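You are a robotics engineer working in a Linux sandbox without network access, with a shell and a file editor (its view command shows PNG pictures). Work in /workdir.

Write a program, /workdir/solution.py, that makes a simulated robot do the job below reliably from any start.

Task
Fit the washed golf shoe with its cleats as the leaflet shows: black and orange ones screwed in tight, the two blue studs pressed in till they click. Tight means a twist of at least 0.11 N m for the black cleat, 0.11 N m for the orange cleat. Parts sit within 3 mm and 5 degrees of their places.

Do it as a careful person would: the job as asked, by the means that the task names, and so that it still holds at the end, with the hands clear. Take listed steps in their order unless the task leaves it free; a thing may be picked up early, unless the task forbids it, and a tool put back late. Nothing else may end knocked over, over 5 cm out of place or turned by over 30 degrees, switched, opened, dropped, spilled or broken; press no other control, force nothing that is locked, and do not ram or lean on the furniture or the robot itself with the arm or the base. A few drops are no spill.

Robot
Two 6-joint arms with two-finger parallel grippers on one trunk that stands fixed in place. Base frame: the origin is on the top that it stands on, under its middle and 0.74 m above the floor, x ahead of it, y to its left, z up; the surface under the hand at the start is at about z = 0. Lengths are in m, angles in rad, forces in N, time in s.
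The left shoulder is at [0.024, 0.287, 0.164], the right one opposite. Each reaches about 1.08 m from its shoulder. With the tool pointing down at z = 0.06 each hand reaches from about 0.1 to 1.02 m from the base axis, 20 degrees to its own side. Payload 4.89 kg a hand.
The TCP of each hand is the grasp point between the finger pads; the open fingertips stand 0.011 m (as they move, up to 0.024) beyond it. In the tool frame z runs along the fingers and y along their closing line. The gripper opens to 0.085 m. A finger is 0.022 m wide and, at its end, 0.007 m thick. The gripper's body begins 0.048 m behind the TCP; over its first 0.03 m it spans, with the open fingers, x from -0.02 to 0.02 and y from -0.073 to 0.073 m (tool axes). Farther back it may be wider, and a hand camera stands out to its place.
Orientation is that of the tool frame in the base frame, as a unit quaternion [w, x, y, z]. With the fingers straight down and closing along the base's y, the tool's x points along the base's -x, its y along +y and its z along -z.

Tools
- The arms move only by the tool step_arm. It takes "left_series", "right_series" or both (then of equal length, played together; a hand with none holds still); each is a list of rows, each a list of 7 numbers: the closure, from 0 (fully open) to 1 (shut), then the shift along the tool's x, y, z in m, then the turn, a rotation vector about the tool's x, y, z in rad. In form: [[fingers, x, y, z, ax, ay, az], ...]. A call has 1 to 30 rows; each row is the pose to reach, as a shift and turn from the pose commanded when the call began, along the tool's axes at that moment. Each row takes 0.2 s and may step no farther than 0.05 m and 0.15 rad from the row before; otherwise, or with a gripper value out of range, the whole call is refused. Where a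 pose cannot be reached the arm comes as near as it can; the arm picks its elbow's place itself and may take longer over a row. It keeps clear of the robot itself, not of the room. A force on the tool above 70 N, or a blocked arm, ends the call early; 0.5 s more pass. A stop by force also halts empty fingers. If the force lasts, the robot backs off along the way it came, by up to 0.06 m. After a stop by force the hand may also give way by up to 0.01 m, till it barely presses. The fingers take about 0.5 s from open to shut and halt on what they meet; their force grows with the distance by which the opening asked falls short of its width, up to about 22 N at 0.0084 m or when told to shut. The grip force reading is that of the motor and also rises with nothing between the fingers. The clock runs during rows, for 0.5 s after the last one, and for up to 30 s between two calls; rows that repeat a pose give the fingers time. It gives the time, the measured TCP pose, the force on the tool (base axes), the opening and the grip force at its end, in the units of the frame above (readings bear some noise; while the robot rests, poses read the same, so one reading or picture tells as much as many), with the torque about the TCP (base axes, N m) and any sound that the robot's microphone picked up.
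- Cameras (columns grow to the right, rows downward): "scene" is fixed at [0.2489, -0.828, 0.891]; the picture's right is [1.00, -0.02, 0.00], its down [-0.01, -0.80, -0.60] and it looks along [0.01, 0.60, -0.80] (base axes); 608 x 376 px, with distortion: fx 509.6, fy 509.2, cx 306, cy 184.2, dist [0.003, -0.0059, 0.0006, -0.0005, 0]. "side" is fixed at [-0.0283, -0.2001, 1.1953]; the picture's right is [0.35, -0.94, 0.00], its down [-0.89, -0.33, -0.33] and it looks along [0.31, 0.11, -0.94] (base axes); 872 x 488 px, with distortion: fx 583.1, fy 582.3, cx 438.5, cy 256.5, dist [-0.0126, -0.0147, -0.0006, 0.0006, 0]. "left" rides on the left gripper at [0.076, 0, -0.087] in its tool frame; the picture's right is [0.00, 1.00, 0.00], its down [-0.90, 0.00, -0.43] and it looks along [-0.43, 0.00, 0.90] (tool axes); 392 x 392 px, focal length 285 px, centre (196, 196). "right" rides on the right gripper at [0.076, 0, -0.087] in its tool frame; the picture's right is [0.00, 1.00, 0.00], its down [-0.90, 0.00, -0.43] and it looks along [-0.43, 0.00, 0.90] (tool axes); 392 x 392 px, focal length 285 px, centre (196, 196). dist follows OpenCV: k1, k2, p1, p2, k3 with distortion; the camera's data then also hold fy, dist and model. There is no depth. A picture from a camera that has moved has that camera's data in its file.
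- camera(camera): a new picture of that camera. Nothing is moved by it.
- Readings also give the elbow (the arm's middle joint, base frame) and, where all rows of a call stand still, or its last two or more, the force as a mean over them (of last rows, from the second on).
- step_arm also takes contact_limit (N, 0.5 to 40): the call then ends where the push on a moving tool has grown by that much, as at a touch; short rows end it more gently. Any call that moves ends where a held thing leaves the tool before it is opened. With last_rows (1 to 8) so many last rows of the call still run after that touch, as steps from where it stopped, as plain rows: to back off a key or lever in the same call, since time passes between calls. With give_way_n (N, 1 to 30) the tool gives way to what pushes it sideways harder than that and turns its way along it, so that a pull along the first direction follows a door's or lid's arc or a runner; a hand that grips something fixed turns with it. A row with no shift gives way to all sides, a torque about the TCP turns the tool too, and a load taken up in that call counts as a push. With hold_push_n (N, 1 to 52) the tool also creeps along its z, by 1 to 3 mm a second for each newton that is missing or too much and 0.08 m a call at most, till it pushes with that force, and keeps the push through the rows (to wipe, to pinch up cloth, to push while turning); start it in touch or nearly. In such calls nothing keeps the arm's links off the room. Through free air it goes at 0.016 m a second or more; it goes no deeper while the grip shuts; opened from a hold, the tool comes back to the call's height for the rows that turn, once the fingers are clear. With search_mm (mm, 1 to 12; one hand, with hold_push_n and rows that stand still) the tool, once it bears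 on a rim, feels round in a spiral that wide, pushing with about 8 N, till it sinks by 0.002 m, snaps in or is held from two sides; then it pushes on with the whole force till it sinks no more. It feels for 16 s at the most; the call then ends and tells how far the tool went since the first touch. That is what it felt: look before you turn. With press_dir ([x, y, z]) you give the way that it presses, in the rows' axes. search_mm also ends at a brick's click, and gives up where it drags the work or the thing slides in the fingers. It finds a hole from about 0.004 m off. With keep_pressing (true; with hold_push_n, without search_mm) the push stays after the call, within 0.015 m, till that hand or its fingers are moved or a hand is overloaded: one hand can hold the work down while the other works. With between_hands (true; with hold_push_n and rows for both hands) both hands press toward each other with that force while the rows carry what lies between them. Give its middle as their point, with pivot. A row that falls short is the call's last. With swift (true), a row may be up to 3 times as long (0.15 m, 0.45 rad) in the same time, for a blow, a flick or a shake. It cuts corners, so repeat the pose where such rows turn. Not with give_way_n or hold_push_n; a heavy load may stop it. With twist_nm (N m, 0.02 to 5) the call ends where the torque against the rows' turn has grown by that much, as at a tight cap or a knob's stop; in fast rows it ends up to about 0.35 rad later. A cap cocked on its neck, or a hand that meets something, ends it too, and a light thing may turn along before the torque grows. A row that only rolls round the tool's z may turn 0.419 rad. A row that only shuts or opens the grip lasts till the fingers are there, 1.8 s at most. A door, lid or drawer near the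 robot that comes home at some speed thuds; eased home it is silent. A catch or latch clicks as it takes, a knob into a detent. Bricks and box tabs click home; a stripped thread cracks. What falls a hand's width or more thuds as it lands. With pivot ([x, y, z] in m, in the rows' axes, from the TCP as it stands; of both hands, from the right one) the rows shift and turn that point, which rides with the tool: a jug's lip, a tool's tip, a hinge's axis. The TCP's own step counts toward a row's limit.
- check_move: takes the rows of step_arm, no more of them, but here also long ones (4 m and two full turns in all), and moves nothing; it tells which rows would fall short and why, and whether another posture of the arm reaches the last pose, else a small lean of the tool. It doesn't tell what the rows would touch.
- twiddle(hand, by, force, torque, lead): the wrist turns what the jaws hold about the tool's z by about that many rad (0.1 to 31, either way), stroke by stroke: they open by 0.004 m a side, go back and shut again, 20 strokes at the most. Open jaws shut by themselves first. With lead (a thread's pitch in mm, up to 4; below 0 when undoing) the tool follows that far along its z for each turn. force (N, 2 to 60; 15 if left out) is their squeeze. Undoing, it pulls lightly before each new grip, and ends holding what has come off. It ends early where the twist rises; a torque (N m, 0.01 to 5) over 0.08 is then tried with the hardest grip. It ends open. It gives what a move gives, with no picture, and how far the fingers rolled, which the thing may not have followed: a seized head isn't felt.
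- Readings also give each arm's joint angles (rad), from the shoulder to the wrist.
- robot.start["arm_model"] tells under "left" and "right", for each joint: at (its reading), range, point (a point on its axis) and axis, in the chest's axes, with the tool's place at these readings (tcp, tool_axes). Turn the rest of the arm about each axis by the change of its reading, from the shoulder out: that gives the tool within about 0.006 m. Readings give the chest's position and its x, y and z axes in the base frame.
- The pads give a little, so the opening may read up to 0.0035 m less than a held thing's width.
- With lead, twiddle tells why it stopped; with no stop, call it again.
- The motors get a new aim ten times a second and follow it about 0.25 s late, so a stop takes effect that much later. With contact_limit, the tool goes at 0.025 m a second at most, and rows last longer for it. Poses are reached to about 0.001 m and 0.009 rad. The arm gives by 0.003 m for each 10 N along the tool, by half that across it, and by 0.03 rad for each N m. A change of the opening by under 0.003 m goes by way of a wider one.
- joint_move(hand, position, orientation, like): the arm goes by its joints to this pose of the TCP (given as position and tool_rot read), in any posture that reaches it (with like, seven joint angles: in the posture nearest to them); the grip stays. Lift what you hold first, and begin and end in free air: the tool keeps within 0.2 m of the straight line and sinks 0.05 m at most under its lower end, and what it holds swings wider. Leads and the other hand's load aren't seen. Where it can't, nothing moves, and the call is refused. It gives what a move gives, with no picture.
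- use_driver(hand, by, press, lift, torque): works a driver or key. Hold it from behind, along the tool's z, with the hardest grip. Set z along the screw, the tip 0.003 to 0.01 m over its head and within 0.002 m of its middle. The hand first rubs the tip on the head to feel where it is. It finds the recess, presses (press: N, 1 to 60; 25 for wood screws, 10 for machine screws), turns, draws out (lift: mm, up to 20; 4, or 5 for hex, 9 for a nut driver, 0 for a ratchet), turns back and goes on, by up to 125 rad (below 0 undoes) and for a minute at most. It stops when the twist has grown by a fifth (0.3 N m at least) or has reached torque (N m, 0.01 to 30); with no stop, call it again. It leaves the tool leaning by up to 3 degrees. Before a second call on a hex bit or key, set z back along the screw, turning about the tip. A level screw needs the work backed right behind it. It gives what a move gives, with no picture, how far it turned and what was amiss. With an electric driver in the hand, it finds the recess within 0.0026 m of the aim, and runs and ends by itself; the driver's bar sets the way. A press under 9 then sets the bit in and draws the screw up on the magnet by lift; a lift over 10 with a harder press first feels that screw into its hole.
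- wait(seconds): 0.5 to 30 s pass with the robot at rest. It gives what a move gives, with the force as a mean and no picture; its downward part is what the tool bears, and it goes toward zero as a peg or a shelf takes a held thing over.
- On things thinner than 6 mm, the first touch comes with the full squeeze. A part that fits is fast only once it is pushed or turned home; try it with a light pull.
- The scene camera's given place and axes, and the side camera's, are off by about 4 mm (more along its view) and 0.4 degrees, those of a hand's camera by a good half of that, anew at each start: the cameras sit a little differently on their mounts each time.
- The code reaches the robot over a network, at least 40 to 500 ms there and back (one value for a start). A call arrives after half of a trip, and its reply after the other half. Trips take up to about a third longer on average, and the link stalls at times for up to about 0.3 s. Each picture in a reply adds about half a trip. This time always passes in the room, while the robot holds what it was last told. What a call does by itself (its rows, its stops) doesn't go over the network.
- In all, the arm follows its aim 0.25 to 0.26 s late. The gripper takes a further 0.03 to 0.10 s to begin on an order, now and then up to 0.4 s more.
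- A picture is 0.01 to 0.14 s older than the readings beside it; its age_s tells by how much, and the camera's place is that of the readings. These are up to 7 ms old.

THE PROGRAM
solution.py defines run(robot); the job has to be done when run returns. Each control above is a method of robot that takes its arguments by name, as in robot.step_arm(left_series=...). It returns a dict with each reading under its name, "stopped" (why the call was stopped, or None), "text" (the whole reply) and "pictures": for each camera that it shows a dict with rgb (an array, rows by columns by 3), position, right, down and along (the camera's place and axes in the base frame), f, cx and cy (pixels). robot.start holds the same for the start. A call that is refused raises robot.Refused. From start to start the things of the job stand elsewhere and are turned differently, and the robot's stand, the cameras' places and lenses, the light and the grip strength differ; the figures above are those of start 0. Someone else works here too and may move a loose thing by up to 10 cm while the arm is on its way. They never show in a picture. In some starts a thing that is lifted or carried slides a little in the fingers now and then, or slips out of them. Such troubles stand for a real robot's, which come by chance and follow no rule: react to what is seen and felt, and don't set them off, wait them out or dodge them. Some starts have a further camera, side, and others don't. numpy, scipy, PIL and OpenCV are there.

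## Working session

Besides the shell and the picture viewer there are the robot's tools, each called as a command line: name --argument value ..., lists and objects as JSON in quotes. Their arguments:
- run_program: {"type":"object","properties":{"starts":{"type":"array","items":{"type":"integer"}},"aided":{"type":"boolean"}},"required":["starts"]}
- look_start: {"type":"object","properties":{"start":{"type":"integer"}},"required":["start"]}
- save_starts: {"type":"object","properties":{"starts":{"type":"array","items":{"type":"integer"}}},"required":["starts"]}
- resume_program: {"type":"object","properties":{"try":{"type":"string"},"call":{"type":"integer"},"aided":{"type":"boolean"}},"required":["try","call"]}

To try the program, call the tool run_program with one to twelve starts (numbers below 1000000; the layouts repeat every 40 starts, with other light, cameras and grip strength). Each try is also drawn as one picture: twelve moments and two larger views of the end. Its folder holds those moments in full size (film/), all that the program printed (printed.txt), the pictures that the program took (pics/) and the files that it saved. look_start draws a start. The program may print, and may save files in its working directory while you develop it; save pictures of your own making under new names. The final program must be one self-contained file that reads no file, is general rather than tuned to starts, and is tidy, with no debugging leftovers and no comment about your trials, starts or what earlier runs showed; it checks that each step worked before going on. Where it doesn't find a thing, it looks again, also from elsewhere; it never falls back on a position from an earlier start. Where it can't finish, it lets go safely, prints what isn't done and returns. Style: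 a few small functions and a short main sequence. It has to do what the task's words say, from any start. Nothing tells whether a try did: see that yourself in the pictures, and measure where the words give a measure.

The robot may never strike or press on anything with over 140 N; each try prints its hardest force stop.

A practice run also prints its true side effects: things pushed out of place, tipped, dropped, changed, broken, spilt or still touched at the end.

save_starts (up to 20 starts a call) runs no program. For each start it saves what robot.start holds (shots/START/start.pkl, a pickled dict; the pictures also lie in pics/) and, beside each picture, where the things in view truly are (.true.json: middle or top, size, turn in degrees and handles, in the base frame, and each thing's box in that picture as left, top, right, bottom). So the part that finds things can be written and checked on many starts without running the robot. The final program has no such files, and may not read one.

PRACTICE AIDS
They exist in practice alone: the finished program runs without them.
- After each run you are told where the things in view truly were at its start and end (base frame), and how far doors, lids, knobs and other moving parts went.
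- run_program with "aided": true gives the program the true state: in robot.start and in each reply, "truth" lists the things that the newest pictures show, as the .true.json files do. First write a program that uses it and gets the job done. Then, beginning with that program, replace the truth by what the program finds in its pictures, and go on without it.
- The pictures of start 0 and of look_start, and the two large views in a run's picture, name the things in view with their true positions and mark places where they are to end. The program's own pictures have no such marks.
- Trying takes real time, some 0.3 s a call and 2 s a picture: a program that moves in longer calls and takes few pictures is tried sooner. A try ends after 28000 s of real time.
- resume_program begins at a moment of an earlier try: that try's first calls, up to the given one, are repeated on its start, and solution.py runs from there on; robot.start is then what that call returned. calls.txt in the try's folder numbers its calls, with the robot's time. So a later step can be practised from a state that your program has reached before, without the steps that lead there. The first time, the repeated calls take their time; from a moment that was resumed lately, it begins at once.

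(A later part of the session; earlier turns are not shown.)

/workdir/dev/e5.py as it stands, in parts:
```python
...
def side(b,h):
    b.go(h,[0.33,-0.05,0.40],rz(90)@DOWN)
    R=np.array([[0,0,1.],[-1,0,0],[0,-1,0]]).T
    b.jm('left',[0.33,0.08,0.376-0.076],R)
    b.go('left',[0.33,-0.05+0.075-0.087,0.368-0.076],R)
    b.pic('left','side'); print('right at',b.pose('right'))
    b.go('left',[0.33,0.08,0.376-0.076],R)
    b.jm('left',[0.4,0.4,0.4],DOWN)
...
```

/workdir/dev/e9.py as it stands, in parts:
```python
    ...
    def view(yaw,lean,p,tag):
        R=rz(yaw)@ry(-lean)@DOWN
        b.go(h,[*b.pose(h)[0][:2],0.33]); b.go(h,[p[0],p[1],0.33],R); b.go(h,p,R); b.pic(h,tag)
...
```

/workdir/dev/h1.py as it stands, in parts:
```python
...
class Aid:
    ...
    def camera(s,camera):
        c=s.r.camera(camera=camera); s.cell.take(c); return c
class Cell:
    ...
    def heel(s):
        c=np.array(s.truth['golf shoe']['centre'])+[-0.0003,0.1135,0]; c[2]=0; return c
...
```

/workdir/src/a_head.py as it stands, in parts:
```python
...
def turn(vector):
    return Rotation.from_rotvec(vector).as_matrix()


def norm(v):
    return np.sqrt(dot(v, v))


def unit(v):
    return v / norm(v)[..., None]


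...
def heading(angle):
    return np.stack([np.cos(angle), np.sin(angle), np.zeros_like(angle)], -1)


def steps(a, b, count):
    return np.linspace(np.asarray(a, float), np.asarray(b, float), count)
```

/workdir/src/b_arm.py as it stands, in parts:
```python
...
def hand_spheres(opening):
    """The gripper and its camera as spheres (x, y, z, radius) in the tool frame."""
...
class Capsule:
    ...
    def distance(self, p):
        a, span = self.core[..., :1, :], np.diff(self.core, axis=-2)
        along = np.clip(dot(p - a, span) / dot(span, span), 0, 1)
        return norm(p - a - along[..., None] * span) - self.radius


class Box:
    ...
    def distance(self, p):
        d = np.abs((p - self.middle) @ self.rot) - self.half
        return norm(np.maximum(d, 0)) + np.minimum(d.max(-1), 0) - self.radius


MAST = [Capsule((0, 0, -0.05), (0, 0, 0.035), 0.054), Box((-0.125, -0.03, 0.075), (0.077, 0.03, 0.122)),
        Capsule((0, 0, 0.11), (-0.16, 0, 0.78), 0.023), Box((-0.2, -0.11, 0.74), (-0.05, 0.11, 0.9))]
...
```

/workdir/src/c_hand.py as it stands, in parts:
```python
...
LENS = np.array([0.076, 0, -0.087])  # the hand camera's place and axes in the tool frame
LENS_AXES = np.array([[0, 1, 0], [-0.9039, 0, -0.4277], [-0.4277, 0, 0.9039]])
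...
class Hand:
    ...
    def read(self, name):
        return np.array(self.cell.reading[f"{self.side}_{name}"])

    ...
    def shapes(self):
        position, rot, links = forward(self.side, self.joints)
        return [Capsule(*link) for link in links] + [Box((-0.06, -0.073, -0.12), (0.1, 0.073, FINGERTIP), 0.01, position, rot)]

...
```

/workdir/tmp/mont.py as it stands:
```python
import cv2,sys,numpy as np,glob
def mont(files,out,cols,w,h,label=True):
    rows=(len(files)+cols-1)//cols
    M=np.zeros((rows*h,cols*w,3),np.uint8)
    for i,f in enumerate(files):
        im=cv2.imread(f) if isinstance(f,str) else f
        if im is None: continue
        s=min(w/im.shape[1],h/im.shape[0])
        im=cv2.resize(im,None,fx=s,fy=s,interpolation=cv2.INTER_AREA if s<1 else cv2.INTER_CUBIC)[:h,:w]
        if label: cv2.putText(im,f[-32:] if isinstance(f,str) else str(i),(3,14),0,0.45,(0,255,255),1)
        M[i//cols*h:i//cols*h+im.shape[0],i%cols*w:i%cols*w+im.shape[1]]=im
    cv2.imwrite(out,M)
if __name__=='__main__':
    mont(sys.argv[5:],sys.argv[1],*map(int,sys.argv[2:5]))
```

View /workdir/tmp/m.png

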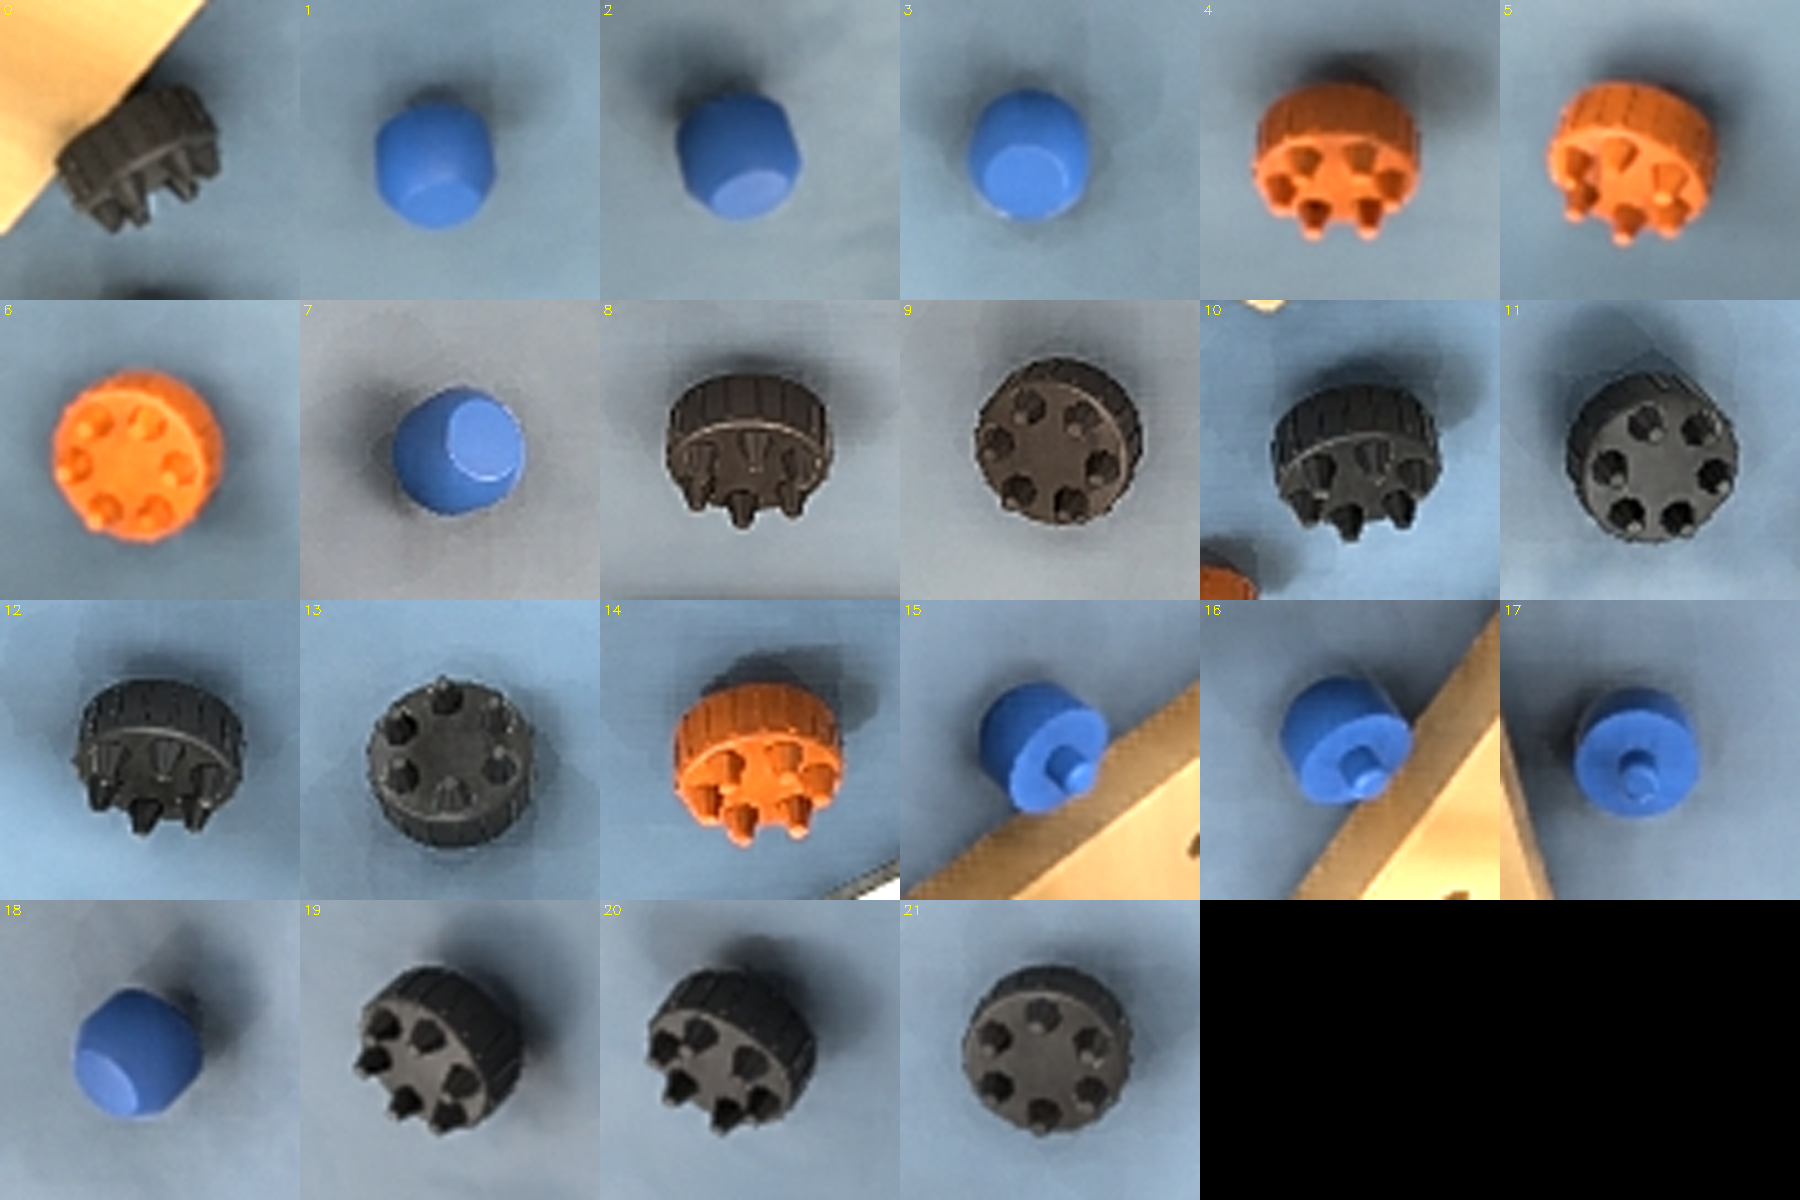

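```bash
cd /workdir; cat > src/d_view.py <<'E'

# ---------------------------------------------------------------- pictures

BALL = unit(np.array([d for d in product((-1.0, 0, 1), repeat=3) if any(d)]))


class View:
    """A hand camera's picture, with the pose that it was taken from."""

    def __init__(self, picture, hand):
        self.hand, self.image = hand, picture["rgb"].astype(np.float32)
        self.focal, self.middle = picture["f"], np.array([picture["cx"], picture["cy"]]) - 0.5
        self.given_position = np.array(picture["position"])
        self.given_axes = Rotation.from_matrix([picture["right"], picture["down"], picture["along"]]).as_matrix()
        self.fingers = np.zeros(self.image.shape[:2], np.uint8)
        for *centre, radius in hand_spheres(hand.read("opening")):
            x, y, depth = LENS_AXES @ (centre - LENS)
            if depth > 0.045:
                pixel = np.int32(self.middle + self.focal * np.array([x, y]) / depth)
                cv2.circle(self.fingers, pixel, int(self.focal * (radius + 0.002) / depth), 1, -1)
        self.arms = [shape for h in hand.cell.hands for shape in h.shapes()[:5 if h is hand else None]]
        soft = np.log(cv2.GaussianBlur(self.image, (0, 0), 0.7) + 6)
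        self.light, self.warmth = soft.mean(2), soft[..., 0] - soft[..., 2]

    @property
    def position(self):
        return self.given_position + self.hand.mount[3:] @ self.given_axes

    @property
    def axes(self):
        return turn(self.hand.mount[:3]) @ self.given_axes

    def project(self, points):
        local = (points - self.position) @ self.axes.T
        return self.middle + self.focal * local[..., :2] / np.maximum(local[..., 2:], 0.005)

    def rays(self, pixels):
        return np.concatenate([(pixels - self.middle) / self.focal, np.ones_like(pixels[..., :1])], -1) @ self.axes

    def on_plane(self, pixels, height):
        rays = self.rays(pixels)
        return self.position + rays * (height - self.position[2]) / np.minimum(rays[..., 2:], -1e-3)

    def sample(self, layer, points):
        """The values of a layer of this picture at a 2D array of points; NaN out of the frame."""
        pixels = self.project(points).astype(np.float32)
        return cv2.remap(np.float32(layer), pixels, None, cv2.INTER_LINEAR, borderValue=np.nan)

    def hidden(self, shapes):
        """The pixels that the robot or these shapes may cover."""
        mask = self.fingers.copy()
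        for shape in self.arms + MAST + shapes:
            points = (shape.core[:, None] + BALL * (1.05 * shape.radius + 0.001)).reshape(-1, 3)
            points = (points[:, None] + np.linspace(0, 1, 8)[:, None] * (shape.core.mean(0) - points)[:, None]).reshape(-1, 3)
            points = points[(points - self.position) @ self.axes[2] > 0.03]
            if len(points):
                cv2.fillConvexPoly(mask, cv2.convexHull(np.int32(self.project(points).round())), 1)
        return mask > 0


GRID_STEP = 0.002
GRID = np.stack(np.meshgrid(np.arange(-0.1, 0.8, GRID_STEP), np.arange(-0.8, 0.8, GRID_STEP), [0.0], indexing="ij"), -1)[:, :, 0]


def overhead(views, height, layer, shapes):
    """A map of a level plane: the mean of layer(view) over the views that see each place."""
    maps = np.array([v.sample(np.where(v.hidden(shapes), np.nan, layer(v)), GRID + height * Z) for v in views])
    return np.nansum(maps, 0) / (np.isfinite(maps).sum(0) + 0.1)


def best_match(plan, inside, outside, reach, yaws):
    """Where a pattern's inside stands out most from its outside in a map: contrast, origin and rotation."""
    span = np.arange(-round(reach / GRID_STEP), round(reach / GRID_STEP) + 1) * GRID_STEP
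    points = np.stack(np.meshgrid(span, span, [0.0], indexing="ij"), -1)[:, :, 0]
    matches = []
    for rot in turn(np.radians(yaws)[:, None] * Z):
        a, b = inside(points @ rot), outside(points @ rot)
        contrast = cv2.filter2D(np.float32(plan), -1, np.float32(a / a.sum() - b / b.sum()), borderType=cv2.BORDER_CONSTANT)
        matches.append((contrast.max(), GRID.reshape(-1, 3)[contrast.argmax()], rot))
    return max(matches, key=lambda match: match[0])

E
cat > src/e_scene.py <<'E'

# ---------------------------------------------------------------- the shoe and what stands round it

# The shoe's frame lies on the table under the middle of the sole, with y toward the heel.
SOCKETS = {"heel": (0.0, 0.113, 0.1578), "heel 1": (-0.0245, 0.069, 0.1578), "heel 2": (0.0245, 0.069, 0.1578),
           "middle 1": (-0.0284, -0.021, 0.1578), "middle 2": (0.0276, -0.021, 0.1578),
           "front 1": (-0.031, -0.071, 0.1571), "front 2": (0.025, -0.071, 0.1571), "toe": (-0.0054, -0.113, 0.1505)}
LAYOUT = np.array(list(SOCKETS.values()))
BOSS_RADIUS = 0.0134
SHOE = [((-0.05, 0.003, 0.05), (0.05, 0.139, 0.175), 0.022), ((-0.049, -0.092, 0.068), (0.044, 0.053, 0.19), 0.036),
        ((-0.047, -0.144, 0.088), (0.041, -0.037, 0.19), 0.04), ((-0.022, 0.061, -0.02), (0.022, 0.105, 0.07), 0.02)]
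STAND = [((-0.046, 0.027, 0), (0.046, 0.139, 0.011), 0), ((-0.013, 0.002, 0), (0.013, 0.164, 0.007), 0)]
WALL = 0.39  # behind the stand
RACK_HALF, RACK_HEIGHT = 0.047, 0.014
LEAFLET_HALF, LEAFLET_LENGTH, LEAFLET_LEAN = 0.21, 0.31, np.radians(32)


def find_shoe(views):
    """The shoe's origin and rotation, by the pattern of its white sockets; None if it isn't in view."""
    def off_socket(p):
        return norm(p[..., None, :2] - LAYOUT[:, :2]).min(-1)

    def rings(view):
        return np.clip(view.light - cv2.GaussianBlur(view.light, (0, 0), 8), -0.3, 0.3)

    contrast, origin, rot = best_match(
        overhead(views, LAYOUT[0, 2], rings, []), lambda p: abs(off_socket(p) - 0.0085) < 0.004,
        lambda p: (abs(off_socket(p) - 0.018) < 0.003) | (off_socket(p) < 0.003), 0.14, np.arange(0, 360, 2))
    print('shoe',contrast)#DEV
    return (origin, rot) if contrast > 0.1 else None


def rim_points(view, centre, play):
    """The pixels of a socket's rim, sought within play of where it is expected."""
    spokes = heading(np.linspace(0, 2 * np.pi, 48, endpoint=False))
    radii = BOSS_RADIUS + np.arange(-play, play, 5e-5)
    profile = view.sample(np.where(view.fingers, np.nan, view.image.mean(2)), centre + spokes[:, None] * radii[:, None])
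    if np.isnan(profile).any():
        return np.zeros((0, 2))
    fall = -ndimage.gaussian_filter1d(profile, 5, axis=1, order=1)
    sharp = (fall.max(1) > 0.005 * profile[:, 0]) & (profile[:, 0] > 0.8 * np.median(profile[:, 0]))
    return view.project(centre + spokes * radii[fall.argmax(1), None])[sharp]


def calibrate(views, hands, origin, rot):
    """Fit the shoe's pose and both cameras' mounts to the sockets' rims. Return the pose and the typical misfit."""
    def sockets(x):
        for hand, mount in zip(hands, x[5:].reshape(-1, 6)):
            hand.mount = mount.copy()
        return origin + x[:3] + LAYOUT @ (turn(x[3] * Z) @ rot).T

    def misfit(x):
        centres = sockets(x)
        gaps = [norm(v.on_plane(pixels, centres[k, 2, None]) - centres[k]) - BOSS_RADIUS - x[4] for v, pixels, k in rims]
        return 1000 * np.concatenate(gaps + [0.1 * x[5:]])

    x = np.zeros(5 + 6 * len(hands))
    for play in (0.006, 0.004, 0.002, 0.002):
        found = [[rim_points(v, centre, play) for centre in sockets(x)] for v in views]
        rims = [(v, np.vstack(f), np.repeat(np.arange(len(f)), [len(p) for p in f])) for v, f in zip(views, found)]
        fit = optimize.least_squares(misfit, x, loss="cauchy", f_scale=50 * play, x_scale=1e-3, max_nfev=12)
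        x = fit.x
    sockets(x)
    print('calib',x*1000,len(fit.fun),np.median(np.abs(fit.fun)))#DEV
    return origin + x[:3], turn(x[3] * Z) @ rot, np.median(np.abs(fit.fun)) / 1000


def table_warmth(views):
    """The table's hue to each hand's camera."""
    table = GRID[80:300:8, 150:650:8]
    return {hand: np.nanpercentile([v.sample(np.where(v.hidden([]), np.nan, v.warmth), table) for v in views if v.hand is hand], 30)
            for hand in {v.hand for v in views}}


def find_racks(views, shapes):
    """The wooden racks, as boxes."""
    def square(p):
        return np.abs(p).max(-1)

    plan = overhead(views, RACK_HEIGHT, lambda v: abs(v.warmth - v.hand.table_warmth - 1.0) < 0.4, shapes)
    racks = []
    for _ in range(2):
        contrast, origin, rot = best_match(plan, lambda p: abs(square(p) - RACK_HALF + 0.006) < 0.006,
                                           lambda p: abs(square(p) - RACK_HALF - 0.006) < 0.006, 0.085, np.arange(0, 90, 2))
        print('rack',contrast,origin,np.degrees(np.arctan2(rot[1,0],rot[0,0])))#DEV
        if contrast > 0.35:
            racks.append(Box((-RACK_HALF, -RACK_HALF, 0), (RACK_HALF, RACK_HALF, RACK_HEIGHT), 0, origin, rot))
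            plan[racks[-1].distance(GRID) < 0.01] = 0
    return racks


def find_leaflet(views, shapes):
    """The leaflet, as a leaning box, by the foot of its pale face; none if it isn't in view."""
    def foot(p):
        return np.maximum(-p[..., 0], np.abs(p[..., 1]) - LEAFLET_HALF)

    def pale(view):
        return (abs(view.warmth - view.hand.table_warmth - 0.4) < 0.22) & (view.light > np.median(view.light) + 0.15)

    contrast, origin, rot = best_match(
        overhead(views, 0.0, pale, shapes), lambda p: (abs(foot(p) + 0.008) < 0.008) & (p[..., 0] < 0.04),
        lambda p: (abs(foot(p) - 0.008) < 0.008) & (p[..., 0] < 0.04), 0.24, np.arange(-40, 41, 1.5))
    print('leaflet',contrast,origin,np.degrees(np.arctan2(rot[1,0],rot[0,0])))#DEV
    low, high = (-0.005, -LEAFLET_HALF - 0.005, 0), (0.18, LEAFLET_HALF + 0.005, LEAFLET_LENGTH)
    return [Box(low, high, 0, origin, rot @ turn(LEAFLET_LEAN * Y))] if contrast > 0.35 else []

E
cat > dev/off.py <<'E'
import pickle,time,sys,glob
sys.path.insert(0,'tmp')
from mont import mont
exec(''.join(open(f).read() for f in sorted(glob.glob('src/*.py'))))
np.set_printoptions(precision=3,suppress=True,linewidth=200)
class Fake: pass
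def load(run):
    L=pickle.load(open(run+'/log.pkl','rb'))
    cell=Fake(); cell.hands=[Hand(cell,'right'),Hand(cell,'left')]; V=[]
    for l in L:
        cell.reading=l['read']; v=View(l,cell.hands[l['side']=='left']); v.tag=l['tag']; v.truth=l['truth']; v.read=l['read']; V.append(v)
    return cell,V
def drawbox(im,v,b,col=(0,0,255)):
    for i,j in combinations(range(8),2):
        if bin(i^j).count('1')==1:
            P=steps(b.core[i],b.core[j],20); P=P[(P-v.position)@v.axes[2]>0.03]
            if len(P)>1: cv2.polylines(im,[np.int32(v.project(P).round())],False,col,1)
def bgr(v): return v.image[...,::-1].astype(np.uint8).copy()
E
cat > tmp/t4.py <<'E'
exec(open('dev/off.py').read())
ims=[]
for run in sys.argv[1:]:
    cell,V=load(run); t=time.time()
    S=[v for v in V if v.tag=='survey']
    o,r=find_shoe(S); print(o,r[0],V[-1].truth['golf shoe']['centre'],time.time()-t)
    o,r,e=calibrate([v for v in V if v.tag=='sole'],cell.hands,o,r); print(o,r[0],time.time()-t)
    for h,w in table_warmth(S).items(): h.table_warmth=w; print(w)
    sh=[Box(*b,o,r) for b in SHOE]
    A=[v for v in V if v.tag in('survey','sole','under')]
    lf=find_leaflet(A,sh); rk=find_racks(A,sh+lf); print(time.time()-t)
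    for v in A[::2]:
        im=bgr(v); m=v.hidden(sh); im[cv2.morphologyEx(np.uint8(m),cv2.MORPH_GRADIENT,np.ones((2,2)))>0]=(0,255,0)
        for b in lf+rk+[Box(*b,o,r) for b in STAND]: drawbox(im,v,b)
        ims.append(im)
mont(ims,'tmp/m.png',5,392,392)
E
python tmp/t4.py runs/016_start39 runs/016_start2
```

```text
shoe 0.36761045
[0.258 0.068 0.   ] [1. 0. 0.] [0.258, 0.069, 0.105] 7.498523473739624
calib [-0.583  0.565  0.516  0.63   0.034 -7.406  5.336 -4.055  3.695  0.907  0.093 -0.086 -6.696  4.546 -1.507  0.891  1.32 ] 3345 0.2814962042113134
[0.257 0.069 0.001] [ 1.    -0.001  0.   ] 9.539463996887207
-0.2112699
-0.04281494
leaflet 0.77146775 [ 0.392 -0.182  0.   ] 6.5
rack 0.7902285 [ 0.228 -0.092  0.   ] 18.0
rack 0.74015653 [0.238 0.334 0.   ] 0.0
14.9434974193573
shoe 0.41746485
[0.308 0.07  0.   ] [1. 0. 0.] [0.308, 0.069, 0.105] 6.9294188022613525
calib [-0.161 -0.699  0.7    5.105  0.039 -5.287 -4.39   7.619 -2.127  0.564  4.1   -1.155  0.805  5.232  0.964  0.317  3.493] 3308 0.25985389027238304
[0.308 0.069 0.001] [ 1.    -0.005  0.   ] 8.800286054611206
-0.22887318
-0.2990205
leaflet 0.7927816 [ 0.442 -0.248  0.   ] -2.5
rack 0.825654 [ 0.288 -0.194  0.   ] 0.0
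rack 0.82187444 [0.182 0.3   0.   ] 56.0
13.369351387023926
```

View /workdir/tmp/m.png

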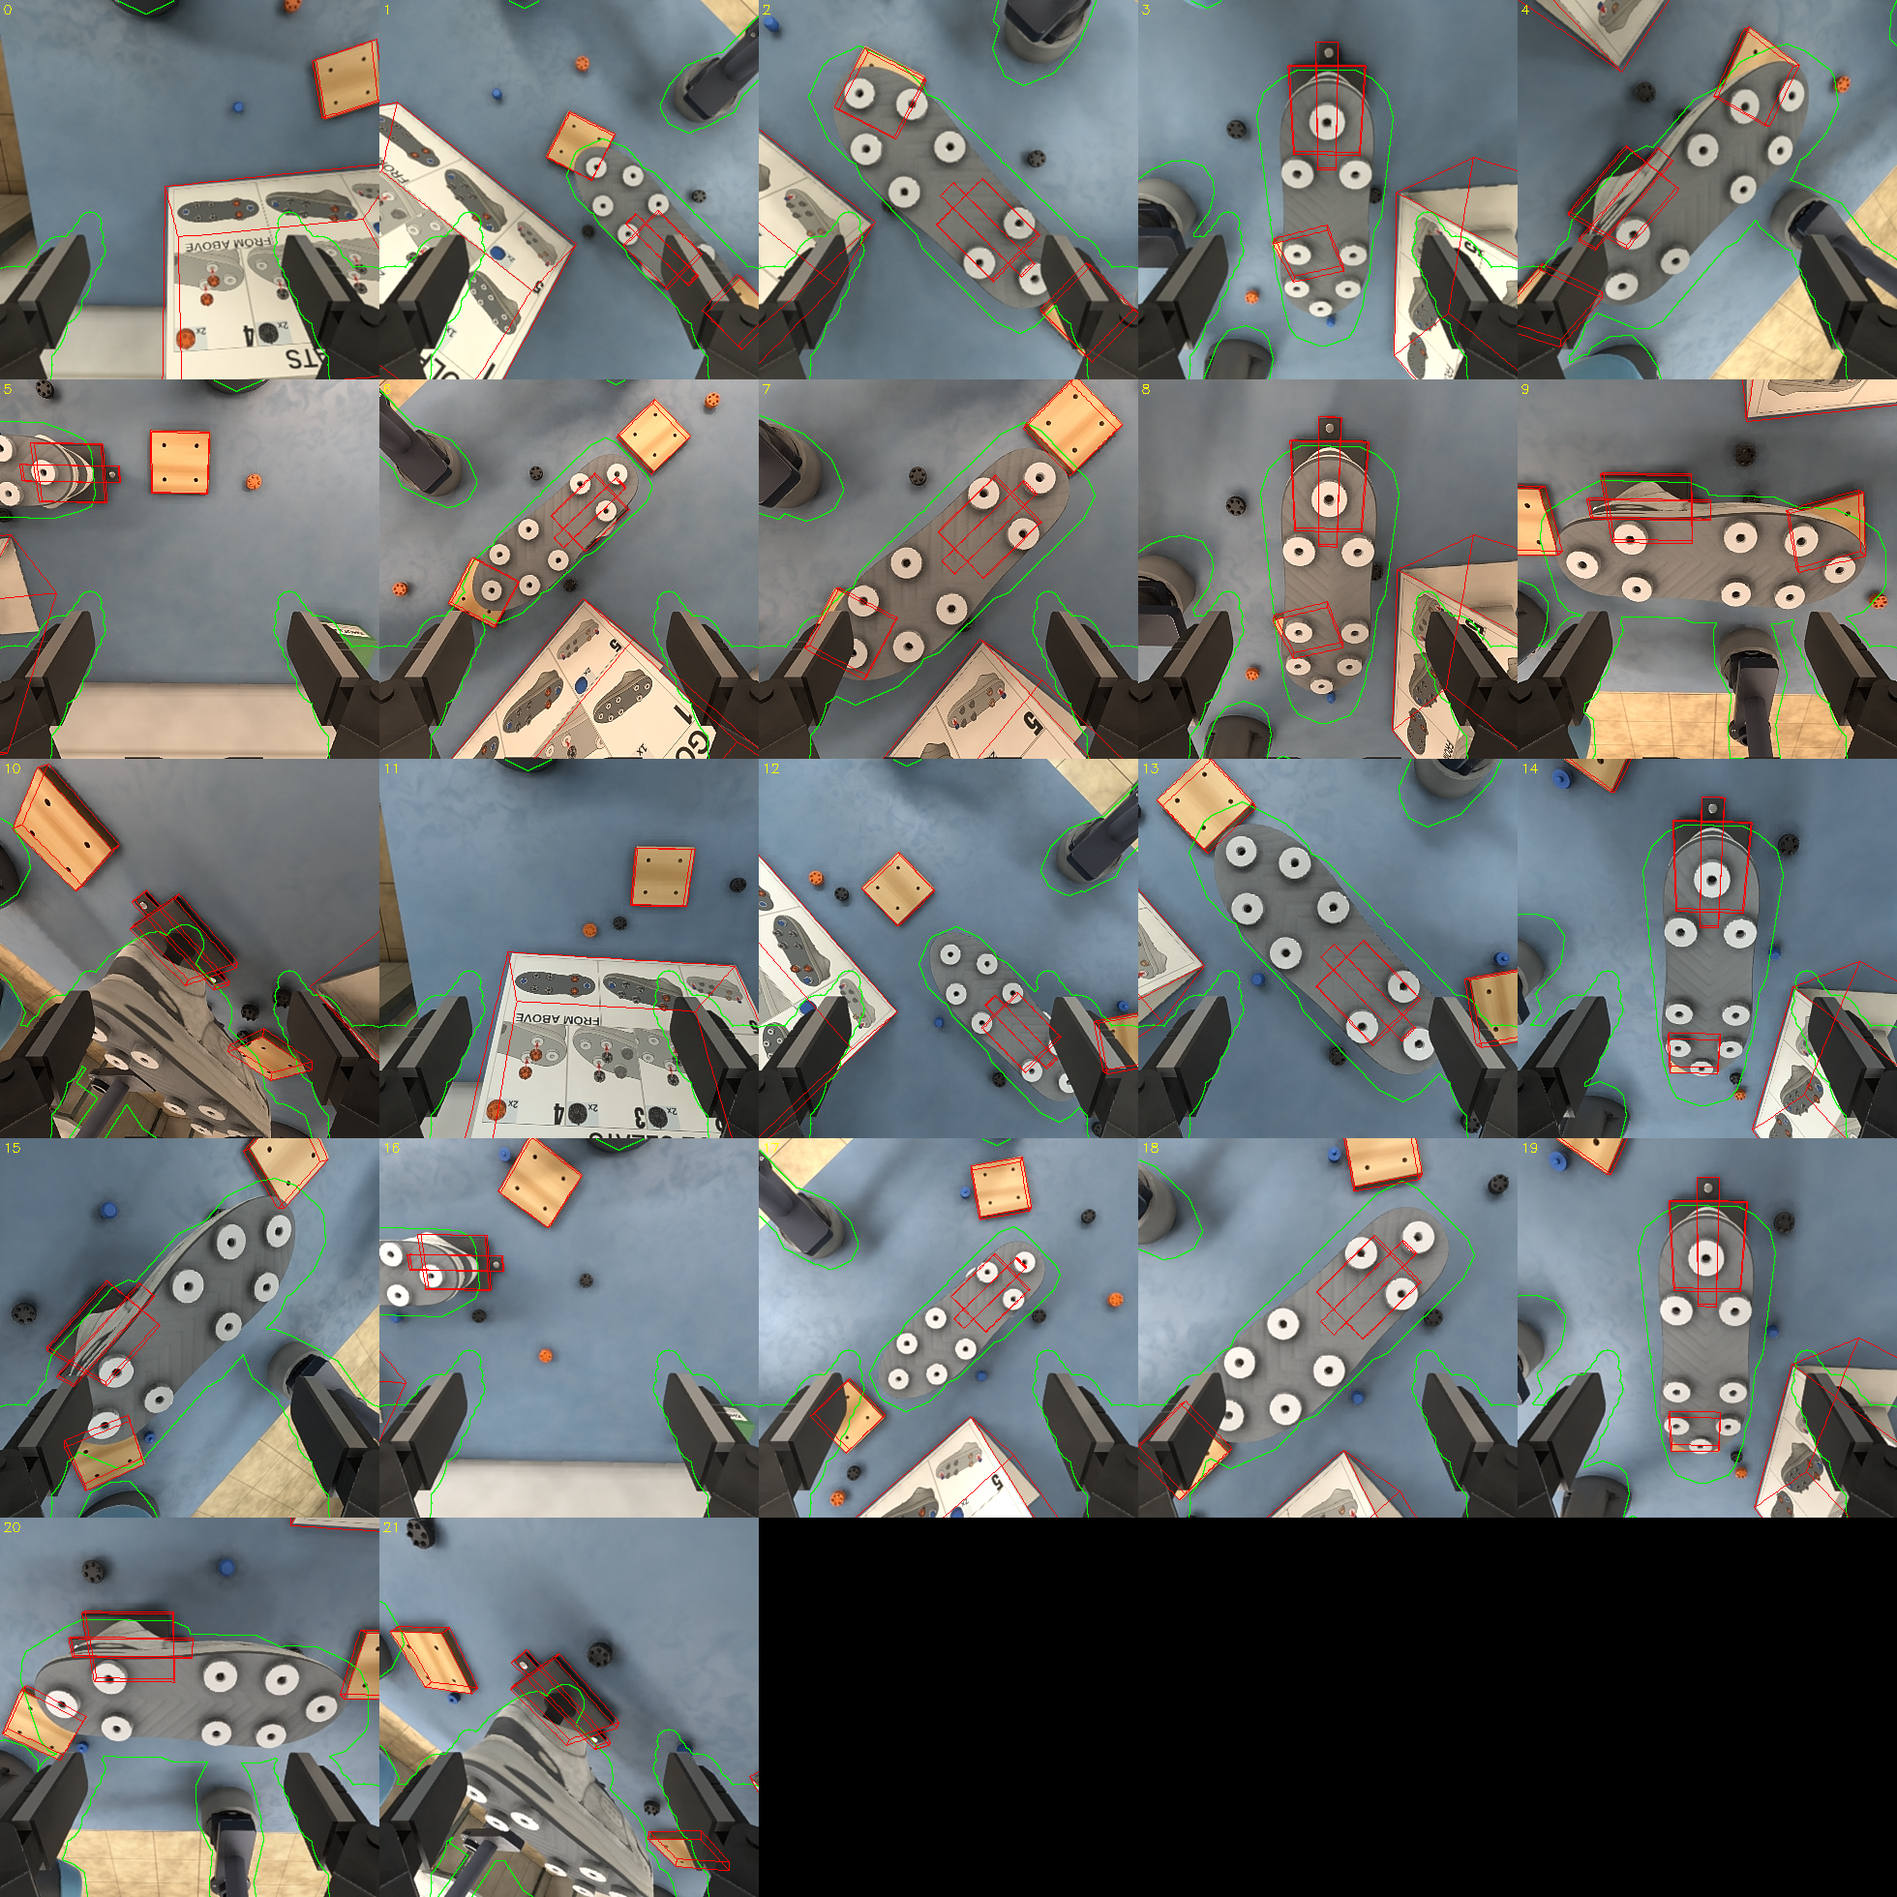

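```bash
cd /workdir; cat > tmp/t5.py <<'E'
exec(open('dev/off.py').read())
ims=[]
for run in sys.argv[1:]:
    cell,V=load(run)
    o=np.array(V[-1].truth['golf shoe']['centre'])*[1,1,0]; r=np.eye(3)
    S=[v for v in V if v.tag=='sole']
    o,r,e=calibrate(S,cell.hands,o,r)
    C=o+LAYOUT@r.T
    for v in S:
        out=[]
        for c in C:
            px=rim_points(v,c,0.002)
            if len(px)<30: out.append('      -       '); continue
            P=(v.on_plane(px,c[2])-c)[:,:2]*1000
            f=optimize.least_squares(lambda x:norm(P-x[:2])-x[2],[0,0,13.4],loss='cauchy',f_scale=0.15)
            out.append('%4.1f %4.1f %4.1f'%tuple(f.x)+'(%.2f)'%np.median(abs(f.fun)))
        print(v.hand.side[0],*out)
    # camera pose in the tool frame
    for v in S:
        cell.reading=v.read; h=v.hand
        print(h.side[0],(v.given_position-h.position)@h.rot*1000,Rotation.from_matrix(v.given_axes@h.rot@LENS_AXES.T).as_rotvec()*1000)
    for v in S[:5]:
        ims.append(cv2.cvtColor(np.uint8(np.nan_to_num(v.sample(v.image.mean(2),C[3]+steps(-.02*X,.02*X,300)[None]+steps(.02*Y,-.02*Y,300)[:,None]))),cv2.COLOR_GRAY2BGR))
        cv2.circle(ims[-1],(150,150),int(13.4*7.5),(0,0,255),1)
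mont(ims,'tmp/m.png',5,300,300)
E
python tmp/t5.py runs/016_start39 runs/016_start2
```

```text
calib [-0.587 -0.44   0.503  0.595  0.036 -7.282  5.718 -3.947  3.805  0.883  0.092 -0.093 -6.669  4.495 -1.504  0.89   1.314] 3348 0.2832436386031282
r       -              -         1.0  0.2 13.5(0.12)  0.5  0.8 13.5(0.10)  0.4  0.4 13.6(0.13)  0.1  0.7 13.6(0.10)  0.1  0.2 13.6(0.08) -0.1  0.3 13.6(0.10)
r  1.4 -1.1 13.4(0.17)  1.4 -0.7 13.5(0.18)  1.3 -0.9 13.5(0.18)  0.7 -0.4 13.5(0.13)  0.6 -0.8 13.6(0.12)  0.1 -0.2 13.5(0.08)  0.2 -0.6 13.5(0.10) -0.3 -0.4 13.5(0.12)
r  1.8 -0.1 13.4(0.08)  1.6 -0.0 13.4(0.10)  1.5 -0.4 13.4(0.12)  0.9 -0.1 13.4(0.13)  0.8 -0.3 13.5(0.16)  0.4  0.0 13.5(0.15)  0.3 -0.1 13.7(0.13)  0.0 -0.0 13.5(0.17)
r  1.4 -0.2 13.5(0.12)  1.1  0.3 13.6(0.10)  1.1 -0.2 13.5(0.14)  0.5  0.4 13.5(0.12)  0.6 -0.0 13.5(0.19) -0.1  0.2 13.6(0.10)       -        -0.1 -0.3 13.5(0.18)
r       -         1.4 -0.0 13.4(0.13)       -         0.8  0.1 13.4(0.11)  0.6 -0.3 13.5(0.12)  0.3  0.2 13.4(0.12)  0.1 -0.4 13.5(0.10) -0.0 -0.0 13.4(0.10)
l  0.2 -0.0 13.4(0.12)  0.1 -0.1 13.3(0.13)  0.1 -0.0 13.4(0.18)  0.3  0.1 13.4(0.10)  0.0  0.1 13.4(0.14)       -         0.0  0.1 13.4(0.10)       -       
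l  0.0  0.0 13.4(0.23) -0.0  0.2 13.5(0.20)       -        -0.0  0.2 13.4(0.14)  0.0  0.1 13.5(0.11) -0.1  0.1 13.4(0.13) -0.1  0.2 13.4(0.18) -0.0  0.1 13.4(0.16)
l -0.3  0.1 13.4(0.11) -0.1 -0.0 13.4(0.12) -0.1 -0.0 13.4(0.10) -0.0  0.1 13.5(0.09) -0.1 -0.0 13.5(0.14) -0.1 -0.0 13.4(0.15) -0.1 -0.1 13.4(0.17) -0.1 -0.2 13.4(0.22)
l -0.4 -0.1 13.4(0.12) -0.3 -0.0 13.4(0.10) -0.2  0.0 13.5(0.12) -0.2 -0.3 13.4(0.09) -0.1 -0.1 13.5(0.09) -0.3 -0.2 13.5(0.13)       -        -0.1 -0.3 13.4(0.11)
l -0.2 -0.0 13.3(0.12) -0.2 -0.2 13.4(0.12) -0.3  0.1 13.4(0.09) -0.3  0.1 13.4(0.18) -0.3  0.1 13.4(0.10)       -        -0.4  0.1 13.5(0.09) -0.2  0.1 13.4(0.12)
r [ 75.876  -0.641 -86.148] [ 4.19  -0.079 -0.761]
r [ 76.272   0.073 -86.442] [ 2.95   1.548 -2.74 ]
r [ 75.05    0.586 -86.354] [ 3.872  0.195 -2.9  ]
r [ 75.675  -0.583 -86.485] [ 3.817  1.297 -2.418]
r [ 76.046  -0.11  -86.197] [ 2.613  1.039 -1.601]
l [ 76.273  -0.803 -87.179] [ 3.503  0.957 -0.99 ]
l [ 77.003   0.081 -86.73 ] [ 5.05   1.496 -1.941]
l [ 75.592  -1.118 -87.483] [ 3.443 -0.488  0.176]
l [ 77.027  -0.202 -87.369] [ 4.674  2.798 -1.072]
l [ 74.727   0.476 -87.193] [ 2.535  1.54  -0.449]
calib [-0.154  0.31   0.724  5.127  0.038 -5.336 -4.264  7.699 -2.092  0.58   4.085 -1.203  0.962  5.239  1.017  0.335  3.461] 3307 0.2574448618475698
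r       -              -         0.1 -0.1 13.4(0.12)  0.0  0.1 13.4(0.15)  0.0  0.1 13.4(0.13)  0.0  0.1 13.4(0.16)  0.1  0.2 13.3(0.15)  0.1  0.0 13.3(0.08)
r -0.6 -2.0 13.1(0.17) -0.6 -1.5 13.3(0.13) -0.8 -1.4 13.3(0.12) -0.5 -1.1 13.4(0.14) -0.7 -0.9 13.4(0.14) -0.5 -0.8 13.4(0.10) -0.5 -0.7 13.4(0.10) -0.4 -0.7 13.4(0.10)
r -0.4 -0.8 13.3(0.11) -0.3 -0.9 13.3(0.11) -0.3 -0.7 13.4(0.20) -0.1 -0.5 13.3(0.19) -0.1 -0.4 13.4(0.19) -0.0 -0.2 13.3(0.13) -0.1 -0.3 13.2(0.17)  0.1  0.1 13.3(0.20)
r -1.0 -0.7 13.5(0.12) -0.8 -0.7 13.4(0.10)       -        -0.5 -0.6 13.4(0.14) -0.8 -0.6 13.5(0.11) -0.5 -0.7 13.4(0.15)       -        -0.5 -0.6 13.4(0.14)
r       -        -0.1 -0.2 13.4(0.20)       -        -0.0 -0.1 13.3(0.15) -0.2  0.1 13.3(0.14) -0.2 -0.2 13.3(0.12) -0.2  0.0 13.4(0.14) -0.0 -0.2 13.4(0.18)
l  0.1  0.1 13.4(0.09)  0.2  0.1 13.5(0.12)  0.0  0.1 13.5(0.10)  0.1  0.2 13.4(0.10)  0.0  0.1 13.4(0.14)       -        -0.1  0.2 13.4(0.09)       -       
l  0.1 -0.1 13.6(0.14)  0.0  0.1 13.5(0.20)       -         0.1 -0.2 13.5(0.13)  0.0 -0.1 13.5(0.14) -0.1 -0.1 13.4(0.11) -0.0 -0.0 13.4(0.10)  0.0 -0.1 13.5(0.10)
l -0.1  0.3 13.4(0.13) -0.1  0.1 13.4(0.16) -0.0  0.2 13.4(0.13)  0.0  0.0 13.4(0.13) -0.1  0.1 13.5(0.17) -0.2  0.1 13.5(0.19) -0.0 -0.2 13.3(0.22) -0.1  0.2 13.6(0.20)
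l  0.1 -0.1 13.4(0.12)  0.2  0.1 13.4(0.15)  0.1  0.2 13.5(0.12)  0.2  0.1 13.4(0.13)  0.2  0.2 13.5(0.14)  0.1  0.2 13.5(0.08)       -         0.3  0.2 13.5(0.08)
l  0.0  0.9 13.4(0.14) -0.1  1.0 13.5(0.09) -0.1  1.0 13.5(0.11) -0.1  1.0 13.5(0.13) -0.2  0.9 13.4(0.15)       -        -0.1  0.9 13.4(0.09) -0.1  0.9 13.4(0.12)
r [ 75.679   0.466 -86.346] [1.664 0.885 1.803]
r [ 75.803   0.702 -86.275] [ 2.5    0.079 -0.63 ]
r [ 75.526  -0.218 -86.426] [3.436 1.264 0.191]
r [ 76.247  -0.121 -86.272] [2.872 0.493 2.081]
r [ 75.316  -0.105 -86.157] [ 3.374 -1.532 -0.232]
l [ 76.91    0.729 -86.913] [ 4.427 -0.449  1.4  ]
l [ 75.596   1.23  -86.67 ] [ 1.868 -0.425 -0.731]
l [ 76.651  -0.1   -87.5  ] [3.745 0.041 0.928]
l [ 75.644   1.095 -87.432] [2.777 1.587 1.187]
l [ 75.73   -1.112 -87.557] [ 2.489 -0.894 -0.495]
```

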